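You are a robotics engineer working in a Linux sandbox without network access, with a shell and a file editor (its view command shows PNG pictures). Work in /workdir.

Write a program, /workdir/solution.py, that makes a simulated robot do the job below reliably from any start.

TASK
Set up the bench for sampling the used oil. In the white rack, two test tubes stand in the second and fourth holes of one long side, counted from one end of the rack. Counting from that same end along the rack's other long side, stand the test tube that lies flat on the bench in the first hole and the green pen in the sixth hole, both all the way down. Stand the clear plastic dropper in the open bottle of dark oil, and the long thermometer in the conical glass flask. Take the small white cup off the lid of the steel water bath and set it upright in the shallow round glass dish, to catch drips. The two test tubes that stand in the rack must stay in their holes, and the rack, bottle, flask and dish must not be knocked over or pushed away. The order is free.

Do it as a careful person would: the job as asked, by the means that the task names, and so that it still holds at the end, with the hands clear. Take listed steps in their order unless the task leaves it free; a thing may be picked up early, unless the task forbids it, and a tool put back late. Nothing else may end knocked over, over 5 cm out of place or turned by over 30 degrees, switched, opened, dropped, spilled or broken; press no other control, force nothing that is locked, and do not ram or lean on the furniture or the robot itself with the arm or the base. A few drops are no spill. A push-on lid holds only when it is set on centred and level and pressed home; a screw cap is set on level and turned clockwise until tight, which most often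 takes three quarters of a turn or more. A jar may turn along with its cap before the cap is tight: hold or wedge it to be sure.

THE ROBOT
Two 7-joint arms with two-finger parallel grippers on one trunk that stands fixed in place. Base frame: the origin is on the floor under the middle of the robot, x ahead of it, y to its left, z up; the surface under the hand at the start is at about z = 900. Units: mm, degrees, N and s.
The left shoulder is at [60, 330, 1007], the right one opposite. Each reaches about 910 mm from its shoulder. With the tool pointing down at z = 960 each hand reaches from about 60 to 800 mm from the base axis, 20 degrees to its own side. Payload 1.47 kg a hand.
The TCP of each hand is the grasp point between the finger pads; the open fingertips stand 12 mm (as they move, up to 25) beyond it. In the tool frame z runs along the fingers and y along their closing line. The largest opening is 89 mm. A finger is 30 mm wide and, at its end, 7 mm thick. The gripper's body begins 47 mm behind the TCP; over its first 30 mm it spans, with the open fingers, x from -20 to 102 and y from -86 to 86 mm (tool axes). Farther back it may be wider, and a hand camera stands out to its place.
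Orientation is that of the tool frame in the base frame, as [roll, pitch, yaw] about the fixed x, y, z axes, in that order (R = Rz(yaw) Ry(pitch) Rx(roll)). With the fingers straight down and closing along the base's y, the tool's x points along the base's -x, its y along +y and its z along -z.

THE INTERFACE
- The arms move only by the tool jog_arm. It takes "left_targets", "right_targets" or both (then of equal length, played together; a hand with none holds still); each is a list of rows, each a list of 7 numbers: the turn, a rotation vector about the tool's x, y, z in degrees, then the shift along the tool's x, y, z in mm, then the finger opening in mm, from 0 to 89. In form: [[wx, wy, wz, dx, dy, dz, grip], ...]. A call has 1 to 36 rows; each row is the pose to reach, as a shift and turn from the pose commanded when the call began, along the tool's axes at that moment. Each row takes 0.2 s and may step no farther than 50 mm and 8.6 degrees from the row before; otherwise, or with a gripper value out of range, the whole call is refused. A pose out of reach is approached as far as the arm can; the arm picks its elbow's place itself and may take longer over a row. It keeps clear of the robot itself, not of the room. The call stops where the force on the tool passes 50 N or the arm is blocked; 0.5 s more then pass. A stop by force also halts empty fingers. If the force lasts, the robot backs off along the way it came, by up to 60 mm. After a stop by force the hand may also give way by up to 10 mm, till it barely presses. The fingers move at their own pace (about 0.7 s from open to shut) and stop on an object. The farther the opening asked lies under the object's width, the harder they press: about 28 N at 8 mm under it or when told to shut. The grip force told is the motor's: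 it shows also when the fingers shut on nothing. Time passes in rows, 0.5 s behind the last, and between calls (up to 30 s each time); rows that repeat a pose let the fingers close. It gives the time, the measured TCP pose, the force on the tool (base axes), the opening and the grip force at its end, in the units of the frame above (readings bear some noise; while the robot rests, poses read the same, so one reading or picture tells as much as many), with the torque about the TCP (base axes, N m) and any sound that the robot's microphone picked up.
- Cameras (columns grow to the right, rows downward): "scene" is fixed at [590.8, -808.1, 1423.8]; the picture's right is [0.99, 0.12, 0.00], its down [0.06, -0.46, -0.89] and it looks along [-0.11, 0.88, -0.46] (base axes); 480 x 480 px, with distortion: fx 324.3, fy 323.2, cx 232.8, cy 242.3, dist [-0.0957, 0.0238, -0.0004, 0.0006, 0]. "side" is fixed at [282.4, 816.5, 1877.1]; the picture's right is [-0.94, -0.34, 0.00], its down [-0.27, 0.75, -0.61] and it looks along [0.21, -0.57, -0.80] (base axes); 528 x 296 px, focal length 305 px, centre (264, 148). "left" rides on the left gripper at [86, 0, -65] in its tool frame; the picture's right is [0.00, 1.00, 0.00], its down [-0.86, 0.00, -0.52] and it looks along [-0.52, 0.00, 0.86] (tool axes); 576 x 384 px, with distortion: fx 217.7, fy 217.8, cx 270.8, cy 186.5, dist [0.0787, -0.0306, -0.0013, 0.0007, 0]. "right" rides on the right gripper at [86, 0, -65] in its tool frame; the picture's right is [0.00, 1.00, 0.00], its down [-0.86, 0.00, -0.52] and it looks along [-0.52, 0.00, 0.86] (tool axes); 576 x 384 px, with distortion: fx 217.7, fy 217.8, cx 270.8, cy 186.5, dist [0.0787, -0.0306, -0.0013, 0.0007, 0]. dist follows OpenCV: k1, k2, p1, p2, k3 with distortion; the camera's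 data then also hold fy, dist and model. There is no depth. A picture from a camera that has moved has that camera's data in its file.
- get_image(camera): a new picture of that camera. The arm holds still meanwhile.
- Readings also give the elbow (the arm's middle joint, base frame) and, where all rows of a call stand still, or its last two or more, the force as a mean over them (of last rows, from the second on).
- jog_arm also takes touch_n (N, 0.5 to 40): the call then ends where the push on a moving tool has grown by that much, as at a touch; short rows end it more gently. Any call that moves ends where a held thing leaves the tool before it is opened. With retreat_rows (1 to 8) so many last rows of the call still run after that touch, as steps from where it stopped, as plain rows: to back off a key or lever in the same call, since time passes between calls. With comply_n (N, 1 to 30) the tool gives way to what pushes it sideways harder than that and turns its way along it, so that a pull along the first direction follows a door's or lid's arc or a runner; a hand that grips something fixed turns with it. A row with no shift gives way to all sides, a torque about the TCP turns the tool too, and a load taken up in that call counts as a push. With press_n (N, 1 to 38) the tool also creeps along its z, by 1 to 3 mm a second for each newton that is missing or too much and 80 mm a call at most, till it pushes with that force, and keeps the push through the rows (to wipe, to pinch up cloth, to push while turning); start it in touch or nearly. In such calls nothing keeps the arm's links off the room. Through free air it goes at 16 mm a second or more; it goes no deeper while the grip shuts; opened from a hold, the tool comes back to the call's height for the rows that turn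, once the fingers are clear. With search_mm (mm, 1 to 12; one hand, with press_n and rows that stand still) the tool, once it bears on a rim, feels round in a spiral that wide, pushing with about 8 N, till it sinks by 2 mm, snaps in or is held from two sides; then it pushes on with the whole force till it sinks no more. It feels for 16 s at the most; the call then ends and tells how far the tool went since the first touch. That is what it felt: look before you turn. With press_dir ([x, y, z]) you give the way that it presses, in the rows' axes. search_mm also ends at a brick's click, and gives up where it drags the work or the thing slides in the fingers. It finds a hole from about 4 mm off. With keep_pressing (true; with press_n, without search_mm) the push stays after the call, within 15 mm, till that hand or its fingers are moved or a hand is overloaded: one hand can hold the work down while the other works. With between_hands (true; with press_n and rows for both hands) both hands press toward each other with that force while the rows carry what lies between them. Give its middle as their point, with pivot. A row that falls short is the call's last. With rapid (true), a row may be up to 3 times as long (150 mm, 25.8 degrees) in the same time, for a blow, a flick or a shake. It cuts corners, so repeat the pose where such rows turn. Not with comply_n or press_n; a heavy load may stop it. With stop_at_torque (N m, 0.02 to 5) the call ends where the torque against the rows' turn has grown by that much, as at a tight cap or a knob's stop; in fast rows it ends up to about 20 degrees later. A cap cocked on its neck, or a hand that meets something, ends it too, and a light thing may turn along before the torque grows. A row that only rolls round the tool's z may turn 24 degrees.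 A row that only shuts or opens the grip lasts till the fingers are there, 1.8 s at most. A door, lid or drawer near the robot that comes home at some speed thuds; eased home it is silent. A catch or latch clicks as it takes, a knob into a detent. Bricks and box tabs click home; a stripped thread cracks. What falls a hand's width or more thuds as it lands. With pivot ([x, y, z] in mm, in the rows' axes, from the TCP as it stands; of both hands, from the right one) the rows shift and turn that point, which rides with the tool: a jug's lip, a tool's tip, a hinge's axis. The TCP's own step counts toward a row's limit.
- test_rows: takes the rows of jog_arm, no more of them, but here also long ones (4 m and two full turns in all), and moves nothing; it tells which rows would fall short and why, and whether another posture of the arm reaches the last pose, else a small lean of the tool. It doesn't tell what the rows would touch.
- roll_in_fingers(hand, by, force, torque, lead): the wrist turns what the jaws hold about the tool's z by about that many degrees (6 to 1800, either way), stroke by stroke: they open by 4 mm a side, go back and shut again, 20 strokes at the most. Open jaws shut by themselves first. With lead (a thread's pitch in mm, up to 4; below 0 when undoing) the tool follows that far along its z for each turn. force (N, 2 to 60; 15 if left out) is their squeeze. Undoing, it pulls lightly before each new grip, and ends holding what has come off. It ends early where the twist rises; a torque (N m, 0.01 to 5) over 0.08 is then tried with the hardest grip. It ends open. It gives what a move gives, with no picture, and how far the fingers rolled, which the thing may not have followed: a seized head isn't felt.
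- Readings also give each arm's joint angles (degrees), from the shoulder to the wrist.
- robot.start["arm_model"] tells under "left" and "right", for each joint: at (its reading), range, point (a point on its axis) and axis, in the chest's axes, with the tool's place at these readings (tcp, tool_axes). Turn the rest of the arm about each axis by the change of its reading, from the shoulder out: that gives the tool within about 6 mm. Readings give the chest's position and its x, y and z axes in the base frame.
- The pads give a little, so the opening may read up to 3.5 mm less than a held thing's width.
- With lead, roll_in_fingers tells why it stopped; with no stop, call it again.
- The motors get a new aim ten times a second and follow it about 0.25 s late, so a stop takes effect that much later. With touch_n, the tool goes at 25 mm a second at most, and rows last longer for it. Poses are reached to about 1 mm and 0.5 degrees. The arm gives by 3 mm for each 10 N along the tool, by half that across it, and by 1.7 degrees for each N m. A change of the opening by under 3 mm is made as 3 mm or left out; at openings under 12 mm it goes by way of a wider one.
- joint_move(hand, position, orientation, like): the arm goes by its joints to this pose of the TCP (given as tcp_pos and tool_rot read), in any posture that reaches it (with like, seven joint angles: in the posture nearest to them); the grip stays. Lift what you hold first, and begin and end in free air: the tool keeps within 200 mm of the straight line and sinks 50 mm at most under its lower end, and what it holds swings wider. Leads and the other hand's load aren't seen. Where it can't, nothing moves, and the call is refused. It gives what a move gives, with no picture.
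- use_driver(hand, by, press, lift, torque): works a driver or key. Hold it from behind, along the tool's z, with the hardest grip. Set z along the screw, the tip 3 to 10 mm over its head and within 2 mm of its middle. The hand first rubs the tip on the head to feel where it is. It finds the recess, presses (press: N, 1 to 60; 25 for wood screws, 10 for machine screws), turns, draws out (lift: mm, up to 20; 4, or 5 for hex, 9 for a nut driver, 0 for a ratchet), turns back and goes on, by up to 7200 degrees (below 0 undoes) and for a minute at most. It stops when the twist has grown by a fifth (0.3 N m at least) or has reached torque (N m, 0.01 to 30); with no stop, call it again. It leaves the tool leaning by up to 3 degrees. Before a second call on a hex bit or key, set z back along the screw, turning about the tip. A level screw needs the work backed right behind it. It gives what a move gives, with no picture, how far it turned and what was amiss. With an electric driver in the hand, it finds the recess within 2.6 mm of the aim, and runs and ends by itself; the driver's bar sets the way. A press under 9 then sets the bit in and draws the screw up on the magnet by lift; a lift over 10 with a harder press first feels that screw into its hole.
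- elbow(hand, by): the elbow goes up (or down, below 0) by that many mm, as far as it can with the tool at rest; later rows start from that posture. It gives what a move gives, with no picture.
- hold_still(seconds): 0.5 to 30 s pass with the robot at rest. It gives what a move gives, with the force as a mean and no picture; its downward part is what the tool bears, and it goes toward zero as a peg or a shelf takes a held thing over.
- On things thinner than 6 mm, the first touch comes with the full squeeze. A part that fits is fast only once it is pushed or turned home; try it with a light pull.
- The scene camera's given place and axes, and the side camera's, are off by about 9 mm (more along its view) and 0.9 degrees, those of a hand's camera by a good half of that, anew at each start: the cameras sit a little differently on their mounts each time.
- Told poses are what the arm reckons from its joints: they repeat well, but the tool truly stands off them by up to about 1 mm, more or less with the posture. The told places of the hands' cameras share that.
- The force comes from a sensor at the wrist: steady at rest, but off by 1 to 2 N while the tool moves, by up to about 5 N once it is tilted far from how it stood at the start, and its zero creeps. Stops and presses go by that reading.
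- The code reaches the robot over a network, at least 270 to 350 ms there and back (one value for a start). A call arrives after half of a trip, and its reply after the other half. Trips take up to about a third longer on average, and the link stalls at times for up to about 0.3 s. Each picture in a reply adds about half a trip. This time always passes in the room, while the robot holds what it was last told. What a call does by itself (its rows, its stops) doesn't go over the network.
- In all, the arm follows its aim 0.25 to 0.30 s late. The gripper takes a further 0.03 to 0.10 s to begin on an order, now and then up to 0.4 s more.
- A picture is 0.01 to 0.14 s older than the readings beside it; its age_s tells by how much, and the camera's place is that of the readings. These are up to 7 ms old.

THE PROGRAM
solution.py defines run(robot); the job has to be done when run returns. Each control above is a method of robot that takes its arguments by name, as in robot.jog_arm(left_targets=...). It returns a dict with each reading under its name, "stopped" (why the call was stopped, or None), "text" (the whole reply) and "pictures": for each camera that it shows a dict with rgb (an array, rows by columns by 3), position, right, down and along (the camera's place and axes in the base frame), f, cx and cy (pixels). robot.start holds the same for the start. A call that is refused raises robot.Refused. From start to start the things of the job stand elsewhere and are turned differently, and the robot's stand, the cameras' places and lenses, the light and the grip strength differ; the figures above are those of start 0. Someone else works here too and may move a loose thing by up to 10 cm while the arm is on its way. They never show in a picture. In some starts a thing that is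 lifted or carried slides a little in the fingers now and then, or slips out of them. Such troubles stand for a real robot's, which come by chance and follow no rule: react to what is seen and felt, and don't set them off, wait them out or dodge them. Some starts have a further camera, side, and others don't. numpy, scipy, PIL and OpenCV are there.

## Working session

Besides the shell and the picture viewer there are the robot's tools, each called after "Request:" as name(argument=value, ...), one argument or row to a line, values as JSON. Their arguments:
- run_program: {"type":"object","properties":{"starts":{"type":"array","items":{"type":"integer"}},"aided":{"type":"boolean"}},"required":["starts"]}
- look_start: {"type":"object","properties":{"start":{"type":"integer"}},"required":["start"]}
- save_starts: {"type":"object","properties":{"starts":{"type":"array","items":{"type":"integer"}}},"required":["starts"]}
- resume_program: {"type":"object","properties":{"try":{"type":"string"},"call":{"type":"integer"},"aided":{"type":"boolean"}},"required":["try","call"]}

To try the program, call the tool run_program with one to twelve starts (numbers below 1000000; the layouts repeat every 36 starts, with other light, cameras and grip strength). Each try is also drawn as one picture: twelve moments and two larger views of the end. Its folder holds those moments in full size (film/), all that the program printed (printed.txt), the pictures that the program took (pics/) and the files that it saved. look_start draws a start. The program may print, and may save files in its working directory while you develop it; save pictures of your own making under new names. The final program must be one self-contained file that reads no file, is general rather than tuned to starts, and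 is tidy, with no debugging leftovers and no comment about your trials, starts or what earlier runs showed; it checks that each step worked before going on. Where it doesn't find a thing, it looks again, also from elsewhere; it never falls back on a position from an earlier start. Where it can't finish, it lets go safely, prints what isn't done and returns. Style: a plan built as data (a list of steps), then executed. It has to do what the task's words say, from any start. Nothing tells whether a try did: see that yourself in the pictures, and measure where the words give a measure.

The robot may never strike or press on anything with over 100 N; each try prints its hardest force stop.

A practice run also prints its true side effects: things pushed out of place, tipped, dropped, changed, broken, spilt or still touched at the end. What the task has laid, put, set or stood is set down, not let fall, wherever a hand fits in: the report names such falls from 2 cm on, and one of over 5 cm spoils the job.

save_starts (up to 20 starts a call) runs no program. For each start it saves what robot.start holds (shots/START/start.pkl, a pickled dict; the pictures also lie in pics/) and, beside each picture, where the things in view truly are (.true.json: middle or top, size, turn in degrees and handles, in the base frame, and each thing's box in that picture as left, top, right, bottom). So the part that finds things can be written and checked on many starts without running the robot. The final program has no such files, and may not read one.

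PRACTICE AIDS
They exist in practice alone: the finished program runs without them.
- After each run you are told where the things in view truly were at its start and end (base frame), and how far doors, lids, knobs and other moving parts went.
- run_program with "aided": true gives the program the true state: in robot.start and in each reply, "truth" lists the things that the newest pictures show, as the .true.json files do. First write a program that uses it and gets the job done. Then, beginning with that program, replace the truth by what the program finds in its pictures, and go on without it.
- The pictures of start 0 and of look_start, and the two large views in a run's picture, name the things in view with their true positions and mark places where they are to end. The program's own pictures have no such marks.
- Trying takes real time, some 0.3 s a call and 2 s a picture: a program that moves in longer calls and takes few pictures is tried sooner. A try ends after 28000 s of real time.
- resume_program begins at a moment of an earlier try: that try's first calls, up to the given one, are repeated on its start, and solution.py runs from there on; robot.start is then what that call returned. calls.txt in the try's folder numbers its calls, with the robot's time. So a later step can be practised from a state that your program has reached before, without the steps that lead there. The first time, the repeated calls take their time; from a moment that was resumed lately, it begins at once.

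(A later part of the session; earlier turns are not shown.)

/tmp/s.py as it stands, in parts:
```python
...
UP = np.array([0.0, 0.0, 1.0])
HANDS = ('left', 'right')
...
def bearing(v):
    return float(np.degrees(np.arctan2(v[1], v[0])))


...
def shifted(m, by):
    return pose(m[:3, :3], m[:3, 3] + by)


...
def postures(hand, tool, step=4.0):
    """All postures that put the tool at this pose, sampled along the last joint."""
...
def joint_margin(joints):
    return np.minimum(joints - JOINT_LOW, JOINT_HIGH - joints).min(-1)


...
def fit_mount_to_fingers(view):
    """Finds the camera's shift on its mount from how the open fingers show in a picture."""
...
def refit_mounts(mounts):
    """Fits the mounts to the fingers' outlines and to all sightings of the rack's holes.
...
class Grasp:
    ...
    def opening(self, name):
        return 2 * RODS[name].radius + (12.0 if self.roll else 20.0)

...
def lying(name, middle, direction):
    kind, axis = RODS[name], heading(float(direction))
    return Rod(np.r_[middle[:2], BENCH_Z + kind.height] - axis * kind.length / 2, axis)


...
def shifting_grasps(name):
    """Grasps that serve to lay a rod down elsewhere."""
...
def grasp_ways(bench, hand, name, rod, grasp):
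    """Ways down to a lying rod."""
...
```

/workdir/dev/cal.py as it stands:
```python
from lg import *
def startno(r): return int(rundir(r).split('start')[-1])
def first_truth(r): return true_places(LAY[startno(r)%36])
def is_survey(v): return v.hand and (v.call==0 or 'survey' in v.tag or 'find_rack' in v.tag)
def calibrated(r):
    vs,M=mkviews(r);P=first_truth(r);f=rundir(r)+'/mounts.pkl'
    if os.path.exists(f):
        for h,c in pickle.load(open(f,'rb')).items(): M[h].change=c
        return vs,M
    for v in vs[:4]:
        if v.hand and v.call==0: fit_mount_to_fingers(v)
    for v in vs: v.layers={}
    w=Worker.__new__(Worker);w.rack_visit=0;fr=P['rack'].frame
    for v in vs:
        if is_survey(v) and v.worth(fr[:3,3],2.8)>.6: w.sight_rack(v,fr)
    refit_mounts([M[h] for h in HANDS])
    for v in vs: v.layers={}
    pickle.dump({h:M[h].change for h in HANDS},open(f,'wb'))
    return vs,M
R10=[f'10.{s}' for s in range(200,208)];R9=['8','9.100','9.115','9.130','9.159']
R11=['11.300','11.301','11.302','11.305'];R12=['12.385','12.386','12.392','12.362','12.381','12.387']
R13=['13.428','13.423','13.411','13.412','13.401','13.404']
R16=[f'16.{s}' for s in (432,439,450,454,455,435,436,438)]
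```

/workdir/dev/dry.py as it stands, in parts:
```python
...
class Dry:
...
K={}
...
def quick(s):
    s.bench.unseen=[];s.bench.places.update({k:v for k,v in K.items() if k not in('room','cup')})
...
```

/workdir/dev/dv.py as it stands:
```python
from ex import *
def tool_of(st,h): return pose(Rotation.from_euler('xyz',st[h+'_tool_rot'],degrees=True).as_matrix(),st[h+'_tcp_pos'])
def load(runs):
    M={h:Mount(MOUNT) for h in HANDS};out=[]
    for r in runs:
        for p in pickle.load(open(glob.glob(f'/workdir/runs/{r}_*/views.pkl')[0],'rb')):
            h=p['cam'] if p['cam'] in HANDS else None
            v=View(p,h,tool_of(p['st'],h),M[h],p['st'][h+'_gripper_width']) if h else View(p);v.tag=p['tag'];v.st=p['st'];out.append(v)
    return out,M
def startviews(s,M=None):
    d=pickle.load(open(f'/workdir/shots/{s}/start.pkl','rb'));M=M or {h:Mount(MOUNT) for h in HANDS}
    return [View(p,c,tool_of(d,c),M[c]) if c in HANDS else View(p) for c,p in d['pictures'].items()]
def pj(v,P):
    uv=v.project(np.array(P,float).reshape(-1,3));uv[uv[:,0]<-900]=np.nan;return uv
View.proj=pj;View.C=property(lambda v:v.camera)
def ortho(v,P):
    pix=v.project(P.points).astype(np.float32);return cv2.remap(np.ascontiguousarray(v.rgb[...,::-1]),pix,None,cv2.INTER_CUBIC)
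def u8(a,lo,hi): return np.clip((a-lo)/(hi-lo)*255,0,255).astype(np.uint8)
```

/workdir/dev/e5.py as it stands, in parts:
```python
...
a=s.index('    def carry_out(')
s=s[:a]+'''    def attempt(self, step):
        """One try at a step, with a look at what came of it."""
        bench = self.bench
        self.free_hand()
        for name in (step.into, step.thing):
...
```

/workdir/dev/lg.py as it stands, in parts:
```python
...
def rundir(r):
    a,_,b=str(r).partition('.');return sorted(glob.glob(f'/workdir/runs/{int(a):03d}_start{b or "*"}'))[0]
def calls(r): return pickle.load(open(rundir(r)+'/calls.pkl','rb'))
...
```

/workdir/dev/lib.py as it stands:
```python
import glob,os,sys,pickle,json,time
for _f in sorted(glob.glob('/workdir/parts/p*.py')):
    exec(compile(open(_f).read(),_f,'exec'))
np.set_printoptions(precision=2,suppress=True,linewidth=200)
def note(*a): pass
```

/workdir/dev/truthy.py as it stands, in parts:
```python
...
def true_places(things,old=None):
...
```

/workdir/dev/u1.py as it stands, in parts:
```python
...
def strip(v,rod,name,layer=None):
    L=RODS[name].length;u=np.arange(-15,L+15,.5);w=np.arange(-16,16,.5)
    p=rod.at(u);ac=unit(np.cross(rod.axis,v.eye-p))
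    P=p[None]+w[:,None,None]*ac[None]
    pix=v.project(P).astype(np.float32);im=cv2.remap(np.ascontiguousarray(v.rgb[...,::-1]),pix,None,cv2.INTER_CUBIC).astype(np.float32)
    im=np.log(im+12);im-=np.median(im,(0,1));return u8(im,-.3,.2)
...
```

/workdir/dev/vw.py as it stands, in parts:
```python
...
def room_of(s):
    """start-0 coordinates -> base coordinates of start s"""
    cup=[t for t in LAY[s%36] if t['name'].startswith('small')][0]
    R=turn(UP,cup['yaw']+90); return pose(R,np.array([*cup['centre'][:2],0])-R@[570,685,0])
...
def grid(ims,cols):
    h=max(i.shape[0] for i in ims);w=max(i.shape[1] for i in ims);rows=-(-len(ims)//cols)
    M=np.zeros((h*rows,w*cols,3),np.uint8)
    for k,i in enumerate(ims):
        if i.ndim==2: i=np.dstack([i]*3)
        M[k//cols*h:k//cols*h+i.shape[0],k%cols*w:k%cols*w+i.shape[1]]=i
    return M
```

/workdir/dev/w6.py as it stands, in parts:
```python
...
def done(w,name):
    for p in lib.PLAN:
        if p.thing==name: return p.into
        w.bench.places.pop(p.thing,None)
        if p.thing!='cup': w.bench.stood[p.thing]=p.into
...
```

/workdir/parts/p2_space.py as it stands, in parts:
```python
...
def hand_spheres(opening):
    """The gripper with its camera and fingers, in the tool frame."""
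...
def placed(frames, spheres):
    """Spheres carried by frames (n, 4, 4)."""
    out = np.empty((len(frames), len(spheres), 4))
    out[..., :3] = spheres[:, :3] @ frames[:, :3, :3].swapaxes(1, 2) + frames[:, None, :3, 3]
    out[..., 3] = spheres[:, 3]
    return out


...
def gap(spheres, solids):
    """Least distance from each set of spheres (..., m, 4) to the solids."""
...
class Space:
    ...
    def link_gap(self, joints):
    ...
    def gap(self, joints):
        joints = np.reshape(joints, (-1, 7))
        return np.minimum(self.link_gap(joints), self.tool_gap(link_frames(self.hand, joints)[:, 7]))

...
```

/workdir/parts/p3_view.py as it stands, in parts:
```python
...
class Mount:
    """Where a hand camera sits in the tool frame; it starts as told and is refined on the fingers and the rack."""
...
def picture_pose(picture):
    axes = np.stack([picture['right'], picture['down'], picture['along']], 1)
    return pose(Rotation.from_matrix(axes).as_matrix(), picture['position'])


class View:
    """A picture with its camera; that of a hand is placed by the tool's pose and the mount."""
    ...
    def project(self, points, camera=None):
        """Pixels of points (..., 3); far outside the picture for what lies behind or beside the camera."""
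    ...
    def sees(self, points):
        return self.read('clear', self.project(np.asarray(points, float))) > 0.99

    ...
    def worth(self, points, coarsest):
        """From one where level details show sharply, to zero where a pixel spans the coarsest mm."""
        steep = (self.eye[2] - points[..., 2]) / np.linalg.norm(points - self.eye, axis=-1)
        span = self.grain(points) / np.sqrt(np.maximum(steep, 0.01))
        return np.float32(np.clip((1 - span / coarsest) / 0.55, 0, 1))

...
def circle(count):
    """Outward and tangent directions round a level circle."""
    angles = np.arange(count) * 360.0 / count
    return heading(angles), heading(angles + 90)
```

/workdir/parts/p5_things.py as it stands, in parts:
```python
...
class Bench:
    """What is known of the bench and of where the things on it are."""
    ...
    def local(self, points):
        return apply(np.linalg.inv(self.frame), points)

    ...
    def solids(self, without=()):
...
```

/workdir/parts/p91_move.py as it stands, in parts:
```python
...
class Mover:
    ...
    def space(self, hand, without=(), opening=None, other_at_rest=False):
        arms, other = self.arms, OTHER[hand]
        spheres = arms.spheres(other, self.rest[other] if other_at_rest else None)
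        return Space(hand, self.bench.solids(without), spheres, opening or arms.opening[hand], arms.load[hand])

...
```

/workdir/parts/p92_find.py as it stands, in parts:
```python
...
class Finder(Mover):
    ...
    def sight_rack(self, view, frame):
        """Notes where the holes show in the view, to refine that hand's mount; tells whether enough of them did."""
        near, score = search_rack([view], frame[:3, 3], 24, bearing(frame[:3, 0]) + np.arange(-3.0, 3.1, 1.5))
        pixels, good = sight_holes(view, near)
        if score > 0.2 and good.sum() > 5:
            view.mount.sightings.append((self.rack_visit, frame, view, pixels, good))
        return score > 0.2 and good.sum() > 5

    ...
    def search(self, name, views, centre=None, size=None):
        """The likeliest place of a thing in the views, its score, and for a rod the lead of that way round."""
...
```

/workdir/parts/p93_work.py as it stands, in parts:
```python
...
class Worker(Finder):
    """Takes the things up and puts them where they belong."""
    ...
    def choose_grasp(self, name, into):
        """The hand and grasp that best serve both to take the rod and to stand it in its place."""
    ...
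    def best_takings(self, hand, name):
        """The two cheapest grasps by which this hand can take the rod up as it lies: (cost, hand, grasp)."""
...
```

```bash
cd /workdir/dev; sed -n 1,60p dry.py; cat truthy.py | head -50
```

```text
# kinematic stand-in for the robot, with the truth for eyes, to check the planning
import re
from aid import *
import aid
class Dry:
    class Refused(Exception): pass
    def __init__(s,n):
        s.start=pickle.load(open(f'/workdir/shots/{n}/start.pkl','rb'));s.start['truth']=LAY[n];s.q={h:np.array(s.start[h+'_joint angles']) for h in HANDS};s.w={h:89 for h in HANDS};s.t=0;s.last={}
    def rd(s,st=None):
        r={'time':round(s.t),'stopped':st}
        for h in HANDS:
            T=link_frames(h,s.q[h])[7]
            with warnings.catch_warnings():
                warnings.simplefilter('ignore');e=Rotation.from_matrix(T[:3,:3]).as_euler('xyz',degrees=True)
            r.update({h+'_tcp_pos':T[:3,3],h+'_tool_rot':e,h+'_joint angles':s.q[h],h+'_gripper_width':s.w[h],h+'_wrist_force':[0,0,0]})
        return r
    def hold_still(s,seconds): return s.rd()
    def get_image(s,camera): return {'pictures':{camera:s.start['pictures'][camera]}}
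    def joint_move(s,hand,position,orientation,like): s.t+=1.3+np.abs(s.q[hand]-like).max()/45;s.q[hand]=np.array(like);return s.rd()
    def jog_arm(s,touch_n=None,**k):
        (key,rows),=k.items();h=key.split('_')[0];T=link_frames(h,s.q[h])[7];rows=np.array(rows)
        if touch_n and len(rows)>2: rows=rows[:-(1 if not(W[0].hold and W[0].hold.rod and len(rows)>20) else 7)]
        tr,ok=follow(h,[s.q[h]],[T@pose(Rotation.from_rotvec(r[:3],degrees=True).as_matrix(),r[3:6]) for r in rows]);s.q[h]=tr[0,-1];s.t+=.8+.2*len(rows)
        if not ok[0]: lib.note('follow not ok',str(s.q[h].round()))
        g=rows[-1,6];s.w[h]=29 if g==24 else g if g>12 else 13;return s.rd()
K={}
def search(s,name,views,centre=None,size=None):
    p=s.bench.places.get(name,K[name])
    if name=='cup' and centre is not None and np.linalg.norm((centre-p)[:2])>np.max(size)/2+5: return centre,0.,1.
    sees=max(float(v.worth(middle_of(name,p),3.6)*(v.sees(middle_of(name,p)))) for v in views)
    return p,.8*(sees>.3),1.
Worker.search=search
Worker.sight=lambda s,n,v,z:(s.bench.places[n],.8)
Worker.seen_lying=lambda s,v,n:s.bench.places[n]
Worker.sight_rack=lambda s,v,f:True
lib.search_ring=lambda *a:(None,.8);lib.standing_likeness=lambda *a:.8
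lib.fit_mount_to_fingers=lambda v:None;lib.refit_mounts=lambda m:{}
lib.search_rack=lambda *a:(K['rack'].frame,.8);lib.find_standing_tubes=lambda *a:(K['rack'],.8)
lib.find_bench=lambda *a:K['room']
def quick(s):
    s.bench.unseen=[];s.bench.places.update({k:v for k,v in K.items() if k not in('room','cup')})
if __name__=='__main__':
  os.makedirs(f'/tmp/dry{os.getpid()}',exist_ok=True);os.chdir(f'/tmp/dry{os.getpid()}')
  if 'q' in os.environ.get('M',''): Worker.get_bearings=quick
  if 'c' in os.environ.get('M',''): lib.PLAN[:]=[p for p in lib.PLAN if p.thing=='cup']
  for n in eval(sys.argv[1]):
    if n==11: continue
    K.clear();K.update(true_places(LAY[n]),room=room_of(n))
    aid.start_no=lambda:n;print('==',n,flush=True);run(Dry(n))
    print(' '.join('['+' '.join(x.split()[3:])+']' for x in NOTES if re.search(os.environ.get('G','grasp|shift|cup (l|r|N)|follow'),x)),NOTES[-1].split()[1:3],flush=True)
from dv import *
NAMES={'pen':'pen','dropper':'dropper','lab thermometer':'thermometer','used engine oil bottle':'bottle','conical flask':'flask','petri dish':'dish','small white cup':'cup','test tube rack':'rack'}
def tdir(t):
    return heading(t['yaw'])*np.cos(np.radians(t['tilt']))+UP*np.sin(np.radians(t['tilt']))
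def true_rod(name,t):
    d=tdir(t)*(1 if name in('test tube','thermometer') else -1)
    return Rod(np.array(t['centre'])-d*RODS[name].length/2,d)
def true_places(things,old=None):
    P=dict(old or {});rk=[np.array(t['top']) for t in things if t['name']=='rk'];st=[]
    for t in things:
        n=NAMES.get(t['name'])
        if t['name']=='test tube':
            if abs(t['tilt'])<45 : n='test tube'
            else: st.append(np.array(t['centre']))
        if n in RODS: P[n]=true_rod(n,t)
        elif n in VESSELS: P[n]=np.r_[t['centre'][:2],VESSELS[n].rim_z]
        elif n=='cup': P[n]=np.r_[t['centre'][:2],t['foot_top_z'][1]]
    if len(rk)==2 and len(st)>=2 and 'rack' not in P:
        mid=(rk[0]+rk[1])/2;u=unit(rk[1]-rk[0]);m=np.mean(st[:2],0)
        if (m-mid)@u>0: u=-u
        n=np.cross(UP,u);side=int(np.sign((m-mid)@n))
        P['rack']=Rack(pose(turn(UP,bearing(u)),np.r_[(mid+16*side*n)[:2],HOLE_LEVEL]),side)
    return P
def true_bench(s):
    b=Bench(room_of(s));b.places=true_places(LAY[s%36]);b.unseen=[];return b
```

```bash
cd /workdir/dev; cat > z6.py <<'E'
from dry import *
def setup(n,name,done):
    K.clear();K.update(true_places(LAY[n]),room=room_of(n))
    w=Worker(Dry(n));quick(w)
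    for k,into in done.items(): w.bench.places.pop(k,None);w.bench.stood[k]=into
    return w
ALL={'test tube':'rack','pen':'rack','dropper':'bottle','cup':'dish'}
if __name__=='__main__':
    name='thermometer';w=setup(21,name,ALL);b=w.bench
    print('bench frame',b.frame[:3,3],bearing(b.frame[:3,0]))
    for x in (765,775,783,790):
        rod=b.places[name]=lying(name,[x,-536],86);t0=time.time()
        print(x,w.choose_grasp(name,'flask'),[w.best_takings(h,name) for h in HANDS],round(time.time()-t0))
    rod=b.places[name]=lying(name,[783,-536],86);h='right'
    for c,g in shifting_grasps(name):
        if g.roll: continue
        tool=g.tool(rod,g.opening(name));q=postures(h,tool);q=q[joint_margin(q)>4]
        if len(q):
            ways=grasp_ways(b,h,name,rod,g)
            print(g,'n',len(q),'hand gap %.0f'%gap(placed(tool[None],hand_spheres(g.opening(name))),b.solids((name,'bench')))[0],'ways',len(ways),'link %.0f'%w.space(h,(name,),40.,True).link_gap(q).max(),[len(postures(h,shifted(tool,r*UP))) for r in (30,80,120,165)])
E
python z6.py 2>&1 | cut -c1-260
```

```text
Traceback (most recent call last):
  File "/workdir/dev/z6.py", line 9, in <module>
    name='thermometer';w=setup(21,name,ALL);b=w.bench
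                         ~~~~~^^^^^^^^^^^^^
  File "/workdir/dev/z6.py", line 4, in setup
    w=Worker(Dry(n));quick(w)
  File "/workdir/dev/aid.py", line 35, in init
    def init(s,r): _init(s,r);W.append(s)
                   ~~~~~^^^^^
  File "/workdir/parts/p93_work.py", line 16, in __init__
    super().__init__(robot)
    ~~~~~~~~~~~~~~~~^^^^^^^
  File "/workdir/parts/p92_find.py", line 22, in __init__
    super().__init__(robot)
    ~~~~~~~~~~~~~~~~^^^^^^^
  File "/workdir/parts/p91_move.py", line 7, in __init__
    self.arms = Arms(robot)
                ~~~~^^^^^^^
  File "/workdir/parts/p7_arms.py", line 32, in __init__
    self.start_views = [self.view(camera, picture) for camera, picture in pictures.items()]
                        ~~~~~~~~~^^^^^^^^^^^^^^^^^
  File "/workdir/dev/aid.py", line 31, in view
    v=_view(self,camera,picture);tap=TAP[0]
                                     ~~~^^^
IndexError: list index out of range
```

```bash
cd /workdir/dev; sed -n 1,75p aid.py | cut -c1-220
```

```text
from truthy import *
import lib,traceback
class Tap:
    """records calls and pictures"""
    def __init__(s,robot):
        s.robot=robot;s.start=robot.start;s.Refused=robot.Refused;s.calls=[];s.truth=robot.start.get('truth');s.n=0;s.time=0
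    def __getattr__(s,n):
        def f(**k):
            t=time.time();h=W and W[0].hold;drop=False
            if h and h.name in DROP and n in('jog_arm','joint_move') and 'touch_n' not in k:
                DROP[h.name]-=1
                if DROP[h.name]<=0:
                    del DROP[h.name];drop=True;key=h.hand+'_targets'
                    if key in k: k[key]=k[key][:int(RNG.integers(1,len(k[key])+1))]
            try:
                r=getattr(s.robot,n)(**k)
                if drop:
                    z=r[h.hand+'_tcp_pos'];wd=r[h.hand+'_gripper_width']
                    s.robot.jog_arm(**{h.hand+'_targets':[[0,0,0,0,0,0,wd+22]]*4});r=s.robot.jog_arm(**{h.hand+'_targets':[[0,0,0,0,0,0,0]]*6})
                    r['stopped']='the held thing left the tool';lib.note('LETFALL',h.name,str(z),str([(t['centre'],t.get('yaw'),t.get('tilt')) for t in r.get('truth',[]) if NAMES.get(t['name'],t['name'])==h.name and (h.n
            except s.robot.Refused as e: s.calls.append((n,k,{'refused':str(e)},None,0));lib.note('refused',n,str(e)[:40]);raise
            s.truth=r.get('truth',s.truth);s.n+=1;s.time=r.get('time',s.time)
            s.calls.append((n,k,{a:b for a,b in r.items() if a not in('pictures','truth')},r.get('truth'),time.time()-t))
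            if r.get('stopped') and 'as was asked' not in r['stopped']: lib.note('STOP',r['stopped'][:160])
            return r
        return f
def start_no(): return int(os.getcwd().split('start')[-1])
LOG=[];NOTES=[];TAP=[];DROP={};RNG=np.random.default_rng(start_no() if 'start' in os.getcwd() else 0)
_view=Arms.view
def view(self,camera,picture):
    v=_view(self,camera,picture);tap=TAP[0]
    LOG.append(dict(picture=picture,hand=v.hand,tool=v.tool,opening=v.opening,load=v.load,truth=tap.truth,call=tap.n,joints={h:self.joints(h) for h in HANDS},hold=bool(W) and W[0].hold and dict(name=W[0].hold.name,grasp=
Arms.view=view
W=[];_init=Worker.__init__
def init(s,r): _init(s,r);W.append(s)
Worker.__init__=init
def fmt(name,x):
    T=true_places(TAP[0].truth or LAY[start_no()%36]) if name else {}
    if isinstance(x,Rack):
        t=true_places(LAY[start_no()%36])['rack'];return 'e%.1f'%max(np.linalg.norm(x.hole(k,False)-t.hole(k,False)) for k in(1,6))
    if isinstance(x,Rod):
        if name not in T: return 'e?'
        b=T[name];d=middle_of(name,x)-middle_of(name,b);return 'e%.0f,%.1f,%.0fd'%(d@b.axis,d@np.cross(UP,b.axis),wrap(bearing(x.axis)-bearing(b.axis)))
    if isinstance(x,np.ndarray): return 'e%.1f'%np.linalg.norm((x-T[name])[:2]) if name in T else 'e?'
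    if isinstance(x,Grasp): return 'g%.0f p%.0f%s%s'%(x.grip,x.pitch,' cf'*x.camera_at_foot,' r%.0f'%x.roll if x.roll else '')
    if isinstance(x,CupGrasp): return '%d%s'%(x.tilt,{15:'',5:'c',0:'e'}[x.from_edge])
    if isinstance(x,float): return '%.2f'%x if abs(x)<1 else '%.1f'%x
    return str(x)
def note(*a):
    name=next((x for x in a if isinstance(x,str) and x in SURE),None)
    NOTES.append('%d v%d t%.0f '%(TAP[0].n,len(LOG)-1,TAP[0].time)+' '.join(fmt(name,x) for x in a))
    open('notes.txt','w').write('\n'.join(NOTES)+'\n')
    if a[0]=='SETBACK' and not isinstance(a[2],Trouble): print(''.join(traceback.format_exception(a[2]))[-700:])
    if a[0] in('SETBACK','missed','LETFALL') and 'left the tool' not in NOTES[-1] or a[0]=='STOP' and 'left the tool' not in NOTES[-1]: print(NOTES[-1][:130])
lib.note=note
class loud(suppress):
    def __exit__(s,t,v,tb):
        if t and not issubclass(t,Trouble): print(''.join(traceback.format_exception(v))[-700:])
        return super().__exit__(t,v,tb)
lib.suppress=loud
def run(robot):
    tap=Tap(robot);TAP[:]=[tap];W.clear();LOG.clear();NOTES.clear();t0=time.time()
    try: lib.run(tap)
    finally:
        pickle.dump(LOG,open('views.pkl','wb'));pickle.dump(tap.calls,open('calls.pkl','wb'))
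        if W: pickle.dump({h:W[0].arms.mounts[h].change for h in HANDS},open('mounts.pkl','wb'))
        print('real',round(time.time()-t0),'in calls',round(sum(c[4] for c in tap.calls)))
```

```bash
cd /workdir/dev; sed -i 's/    w=Worker(Dry(n));quick(w)/    tap=Tap(Dry(n));TAP[:]=[tap];W.clear();lib.note=lambda *a:None;w=Worker(tap);quick(w)/' z6.py; python z6.py 2>&1 | cut -c1-260
```

```text
bench frame [  49. -350.    0.] 0.0
765 (inf, None, None) [[], [(29.67443877236922, 'right', Grasp(grip=150.0, pitch=18, camera_at_foot=True, roll=-6)), (29.811254807772166, 'right', Grasp(grip=150.0, pitch=18, camera_at_foot=False, roll=-6))]] 10
775 (inf, None, None) [[], [(50.61986036412128, 'right', Grasp(grip=150.0, pitch=40, camera_at_foot=True, roll=-6)), (52.37903906108835, 'right', Grasp(grip=90.0, pitch=40, camera_at_foot=True, roll=-6))]] 10
783 (inf, None, None) [[], []] 9
790 (inf, None, None) [[], []] 8
```

```bash
cd /workdir; python - <<'E'
import glob,os,cv2,numpy as np
def pics(s):
    d=f'runs/027_start{s}';c=[int(l.split()[0]) for l in open(d+'/calls.txt') if 'get_image' in l];f=[x for x in sorted(glob.glob(d+'/pics/*.png')) if not os.path.basename(x).startswith('000')]
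    return list(zip(c,f))
sel=[(s,pics(s)[-1]) for s in (514,518,526)]+[(518,pics(518)[k]) for k in (-2,-3)]
for s,n in ((520,266),(522,169),(526,194)):
    P=pics(s);k=max(i for i,(c,f) in enumerate(P) if c<n);sel+=[(s,P[i]) for i in range(k-1,k+4)]
    print(s,[l.strip() for l in open(f'runs/027_start{s}/calls.txt')][n-7:n+1])
ims=[]
for s,(c,f) in sel:
    im=cv2.resize(cv2.imread(f),None,fx=.6,fy=.6,interpolation=cv2.INTER_AREA);cv2.putText(im,f'{s} call {c}',(3,14),0,.5,(0,0,255));ims.append(im)
cv2.imwrite('dev/a.png',np.vstack([np.hstack(ims[i:i+5]) for i in range(0,20,5)]))
E
```

```text
520 ['260 512.6 s joint_move', '261 512.9 s get_image', '262 515.4 s joint_move', '263 516.9 s joint_move', '264 518.2 s joint_move', '265 518.5 s get_image', '266 522.0 s hold_still', '267 523.8 s joint_move']
522 ['163 310.0 s jog_arm', '164 310.4 s get_image', '165 311.7 s jog_arm', '166 313.6 s jog_arm', '167 315.2 s jog_arm', '168 317.8 s jog_arm', '169 319.6 s hold_still', '170 321.4 s jog_arm']
526 ['188 365.8 s jog_arm', '189 366.1 s get_image', '190 368.2 s jog_arm', '191 369.9 s jog_arm', '192 371.8 s jog_arm', '193 373.4 s jog_arm', '194 375.2 s hold_still', '195 377.1 s jog_arm']
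```

View /workdir/dev/a.png

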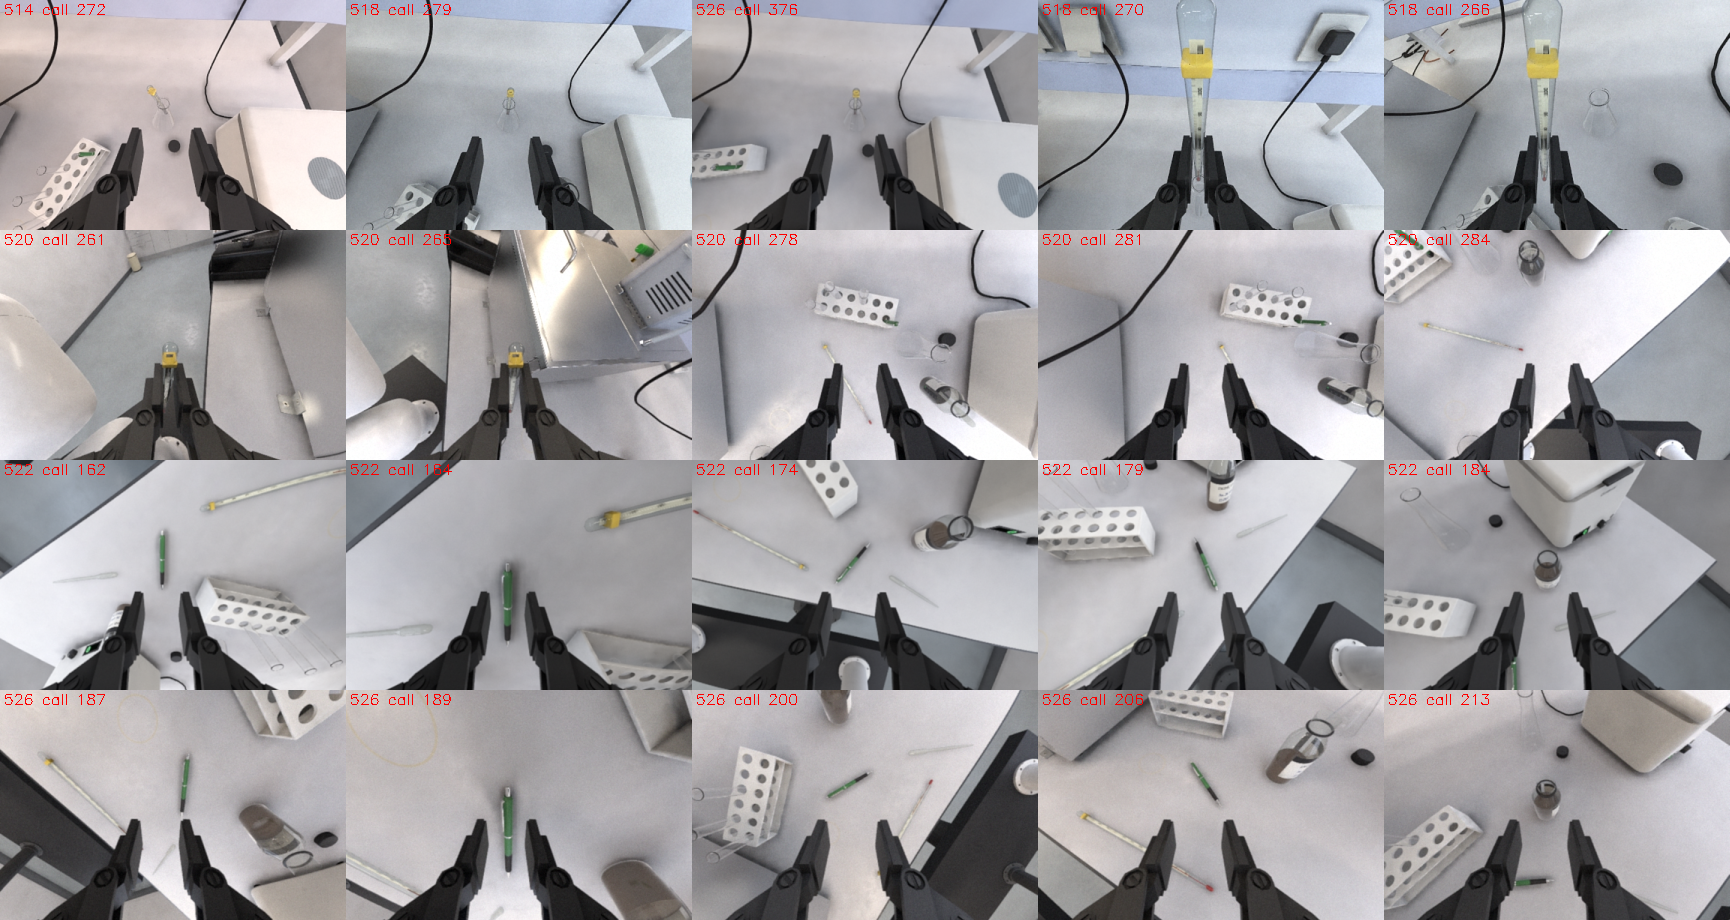

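```bash
cd /workdir; python - <<'E'
import glob,os,cv2,numpy as np
d='runs/027_start520';c=[int(l.split()[0]) for l in open(d+'/calls.txt') if 'get_image' in l];f=[x for x in sorted(glob.glob(d+'/pics/*.png')) if not os.path.basename(x).startswith('000')]
P=[p for p in zip(c,f) if p[0]<=310];print(len(P));ims=[]
for c,f in P:
    im=cv2.resize(cv2.imread(f),None,fx=.42,fy=.42,interpolation=cv2.INTER_AREA);cv2.putText(im,f'{c} {f[-9:-4]}',(3,12),0,.45,(0,0,255));ims.append(im)
while len(ims)%8: ims.append(0*ims[0])
cv2.imwrite('dev/a.png',np.vstack([np.hstack(ims[i:i+8]) for i in range(0,len(ims),8)]))
E
```

```text
49
```

View /workdir/dev/a.png

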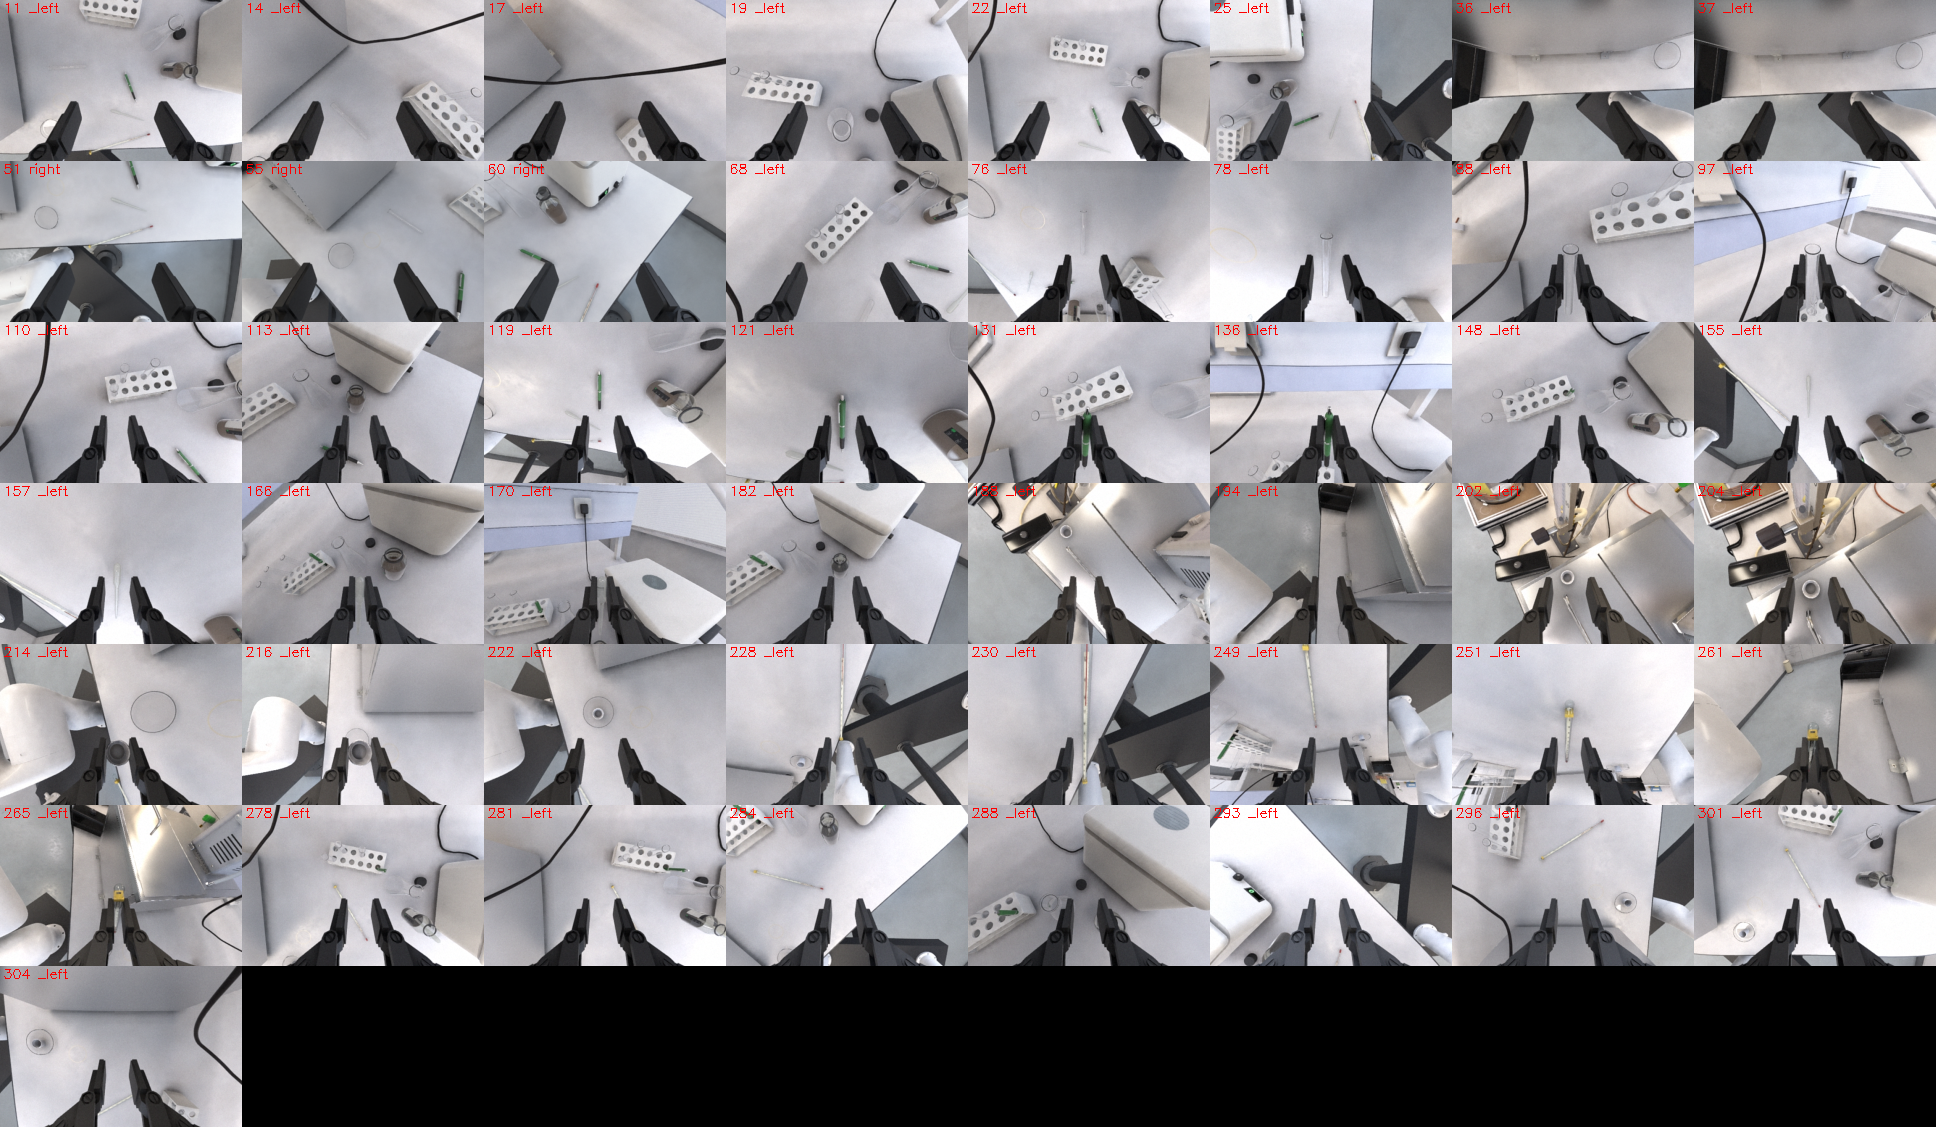

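```bash
cd /workdir; cat parts/p82_rings.py; sed -n '/^def survey_points/,$p' parts/p6_ways.py; cat runs/027_start520/pics/015_left.json 2>/dev/null || (ls runs/027_start520/pics | head; cat $(ls runs/027_start520/pics/*.json | sed -n 6p)); grep -n "MOUNT" dev/dv.py | head -3
```

```text
# ---------------------------------------------------------------- finding round things by their rims

@dataclass(frozen=True)
class Ring:
    z: float
    radius: float
    beside: float       # how far to each side of the line the ground is sampled
    contrast: float     # by how much the line is typically darker than that


RINGS = {
    'bottle': (Ring(1015.0, 18.0, 5.0, 0.35),),
    'flask': (Ring(1041.0, 16.7, 2.6, 0.07), Ring(1043.0, 18.0, 5.5, 0.07)),
    'dish': (Ring(912.0, 42.5, 4.5, 0.05),),
    'cup on the lid': (Ring(1207.0, 13.5, 3.0, -0.12),),
    'cup': (Ring(923.0, 13.5, 3.0, -0.06),),
    'standing tube': (Ring(1053.0, 8.3, 2.4, 0.07),),
}


def ridge(middle, one, other, contrast):
    """From -1 to 1: how clearly the middle is lower than both of its sides (higher, if contrast is below 0)."""
    step = np.abs((one - other) / contrast)
    return np.tanh(((one + other) / 2 - middle) / contrast - np.maximum(0.25 * step, 0.6 * step - 0.7))


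def ring_map(patch, view, ring, screens=()):
    """How much each place of the patch looks like the middle of the ring, and how much the view counts there."""
    light, cover = patch.lay(view, 'light', screens)
    light = blur(light, max(0.6, 0.2 * ring.beside / patch.step))
    worth = cover * view.worth(patch.points, min(0.9 * ring.beside + 0.8, 4.5))
    ahead = patch.ahead
    outward = circle(24)[0]
    lines = [ridge(light, ahead(light, ring.beside * out), ahead(light, -ring.beside * out), ring.contrast)
             for out in outward[:12]]
    score = weight = 0.0
    for k, out in enumerate(outward):
        line = np.maximum(lines[k % 12], -0.4) - 0.7 * np.maximum(lines[(k + 6) % 12], 0)
        score, weight = score + ahead(line * worth, ring.radius * out), weight + ahead(worth, ring.radius * out)
    return score / 24, weight / 24


def fused(maps, step):
    """The weighted mean of several views' scores, which may disagree about a place by a few mm."""
    slack = cv2.getStructuringElement(cv2.MORPH_ELLIPSE, (2 * int(4 / step) + 1,) * 2)
    total = sum((0.75 * cv2.dilate(score, slack) + 0.25 * score) * weight for score, weight in maps)
    return total / (sum(weight ** 2 for _, weight in maps) + 0.15)


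def search_ring(views, name, centre, size, yaw=0.0, screens=(), allowed=None):
    """The likeliest middle of a thing's rim within a patch about the centre, and its score."""
    step, found = 1.0 if np.max(size) < 320 else 2.0, []
    for ring in RINGS[name]:
        border = ring.radius + ring.beside + 2 * step
        patch = Patch(np.r_[centre[:2], ring.z], np.add(size, 2 * border), step, yaw)
        score = fused([ring_map(patch, view, ring, screens) for view in views], step)
        if allowed is not None:
            score = np.where(allowed(patch.points), score, -1)
        found.append(patch.highest(score, border))
    return max(found, key=lambda f: f[1])


def find_standing_tubes(views, frame):
    """The rack with its holes counted from the end by the standing tubes, and by how much that reading leads."""
    rims = [search_ring(views, 'standing tube', hole, 22) for hole in apply(frame, HOLES)]
    readings = []
    for end, side in product((1, -1), (1, -1)):
        pair = [rims[6 * (side > 0) + (k - 1 if end > 0 else 6 - k)] for k in (2, 4)]
        rack = Rack(frame @ pose(np.diag([end, end, 1]), 0), side * end)
        readings.append((pair[0][1] + pair[1][1], rack))
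    readings.sort(key=lambda reading: -reading[0])
    return readings[0][1], readings[0][0] - readings[1][0]
def survey_points(bench):
    """Points all over the free bench, at the level of what lies there and at that of the rims."""
    points = apply(bench.frame, list(product(range(335, 990, 45), range(-540, 640, 45), (905, 1041))))
    room = gap(np.c_[points, np.zeros(len(points))][:, None], bench.screens(()))
    reach = np.min([np.linalg.norm(points - shoulder, axis=1) for shoulder in SHOULDER.values()], 0)
    behind = (bench.local(points)[:, :2] > [900, 300]).all(1)
    return points[(room > 25) & (reach < 950) & ~behind]


def coverage(view, points, screens):
    return view.worth(points, 3.0) * view.sees(points) * ~view.screened(points, screens)


def survey_ways(bench, view, points):
    """Poses from which a hand's camera, like that of this view, could look over the bench, with what each covers."""
    yaw, solids, screens = bearing(bench.frame[:3, 0]), bench.solids(), bench.screens(())
    tools = np.array([view_pose(view.mount, apply(bench.frame, [x, y, BENCH_Z]), distance, yaw + azimuth, lean)
                      for x, y in product(range(380, 981, 150), range(-380, 521, 150))
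                      for distance, lean in ((330, 0), (390, 0), (360, 25), (440, 25), (500, 45))
                      for azimuth in range(0, 360, 45)])
    reach = np.linalg.norm(tools[:, :3, 3] - 250 * tools[:, :3, 2] - SHOULDER[view.hand], axis=1)
    usable = (reach < 700) & (gap(placed(tools, hand_spheres(89.0)), solids) > 35)
    imagined = copy(view)
    ways = []
    for imagined.tool in tools[usable]:
        ways.append((imagined.tool, coverage(imagined, points, screens)))
    return ways
000_left.json
000_left.png
000_right.json
000_right.png
000_scene.json
000_scene.png
000_side.json
000_side.png
014_left.json
014_left.png
{"position": [513.8, 589.9, 1227.8], "right": [0.9991, -0.0422, 0.0016], "down": [-0.0394, -0.945, -0.3245], "along": [0.0153, 0.3241, -0.9459], "f": 217.7, "cx": 270.8, "cy": 186.5, "fy": 217.8, "dist": [0.0787, -0.0306, -0.0013, 0.0007, 0], "model": "radial", "age_s": 0.028}4:    M={h:Mount(MOUNT) for h in HANDS};out=[]
11:    d=pickle.load(open(f'/workdir/shots/{s}/start.pkl','rb'));M=M or {h:Mount(MOUNT) for h in HANDS}
```

```bash
cd /workdir/dev; cat > tv.py <<'E'
# views of a tidy run, rebuilt from its pics
from cal import *
from PIL import Image
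def tidy_views(r):
    d=rundir(r);M={h:Mount(MOUNT) for h in HANDS};out=[]
    c=[0]*9+[int(l.split()[0]) for l in open(d+'/calls.txt') if 'get_image' in l];k=9
    for f in sorted(glob.glob(d+'/pics/*.png')):
        b=os.path.basename(f);cam=b[4:-4];call=0
        if not b.startswith('000'): call=c[k];k+=1
        if cam not in HANDS: continue
        p=json.load(open(f[:-3]+'json'));p['rgb']=np.array(Image.open(f).convert('RGB'))
        v=View(p,cam,picture_pose(p)@np.linalg.inv(MOUNT),M[cam],89.,None);v.call=call;out.append(v)
    return out,M
def calibrate(r,vs,M,n):
    for v in vs[:2]: fit_mount_to_fingers(v)
    for v in vs: v.layers={}
    w=Worker.__new__(Worker);w.rack_visit=0;fr=first_truth(r)['rack'].frame
    for v in vs[:n]:
        if v.worth(fr[:3,3],2.8)>.8: w.sight_rack(v,fr)
    refit_mounts([M[h] for h in HANDS])
    for v in vs: v.layers={}
E
cat > z7.py <<'E'
from tv import *
r='27.520';vs,M=tidy_views(r);sv=[v for v in vs if v.call<=68];calibrate(r,vs,M,len(sv));T=first_truth(r)
B=Bench(room_of(startno(r)));B.places.update({k:T[k] for k in('rack','bottle')});w=Worker.__new__(Worker);w.bench=B
print([(v.call,v.hand) for v in sv]);print('true',T['flask'],B.local(T['flask']))
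for lab,V in (('all',sv),('no dup',[v for v in sv if v.call!=37])):
    p,s,_=w.search('flask',V);print(lab,B.local(p).round(),round(s,2),'true',round(w.search('flask',V,np.r_[T['flask'][:2],900],20)[1],2))
p=w.search('flask',sv)[0]
for q,lab in ((p,'found'),(T['flask'],'true')):
    print(lab,[(v.call,round(w.search('flask',[v],np.r_[q[:2],900],16)[1],2),round(float(v.worth(q,3.14)*v.sees(q)),2)) for v in sv if v.sees(q)])
ims=[]
for v in sv:
    if v.call in (36,19,22,11,68,25):
        im=np.ascontiguousarray(v.rgb[...,::-1])
        for q,col in ((p,(0,0,255)),(T['flask'],(0,160,0))):
            for x in v.project(q+26*circle(12)[0]): cv2.circle(im,(int(x[0]),int(x[1])),1,col,-1)
        ims.append(im)
cv2.imwrite('a.png',grid(ims,3))
E
python z7.py
```

```text
[(0, 'left'), (0, 'right'), (11, 'left'), (14, 'left'), (17, 'left'), (19, 'left'), (22, 'left'), (25, 'left'), (36, 'left'), (37, 'left'), (51, 'right'), (55, 'right'), (60, 'right'), (68, 'left')]
true [ 796.  385. 1045.] [ 785.67 -240.6  1045.  ]
all [ 336.  435. 1043.] 0.36 true 0.33
no dup [ 336.  435. 1043.] 0.3 true 0.33
found []
true [(0, 0.0, 0.0), (11, 0.35, 0.88), (19, 0.33, 1.0), (22, 0.36, 0.97), (25, 0.67, 0.52), (60, 0.42, 0.15), (68, 0.17, 0.86)]
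```

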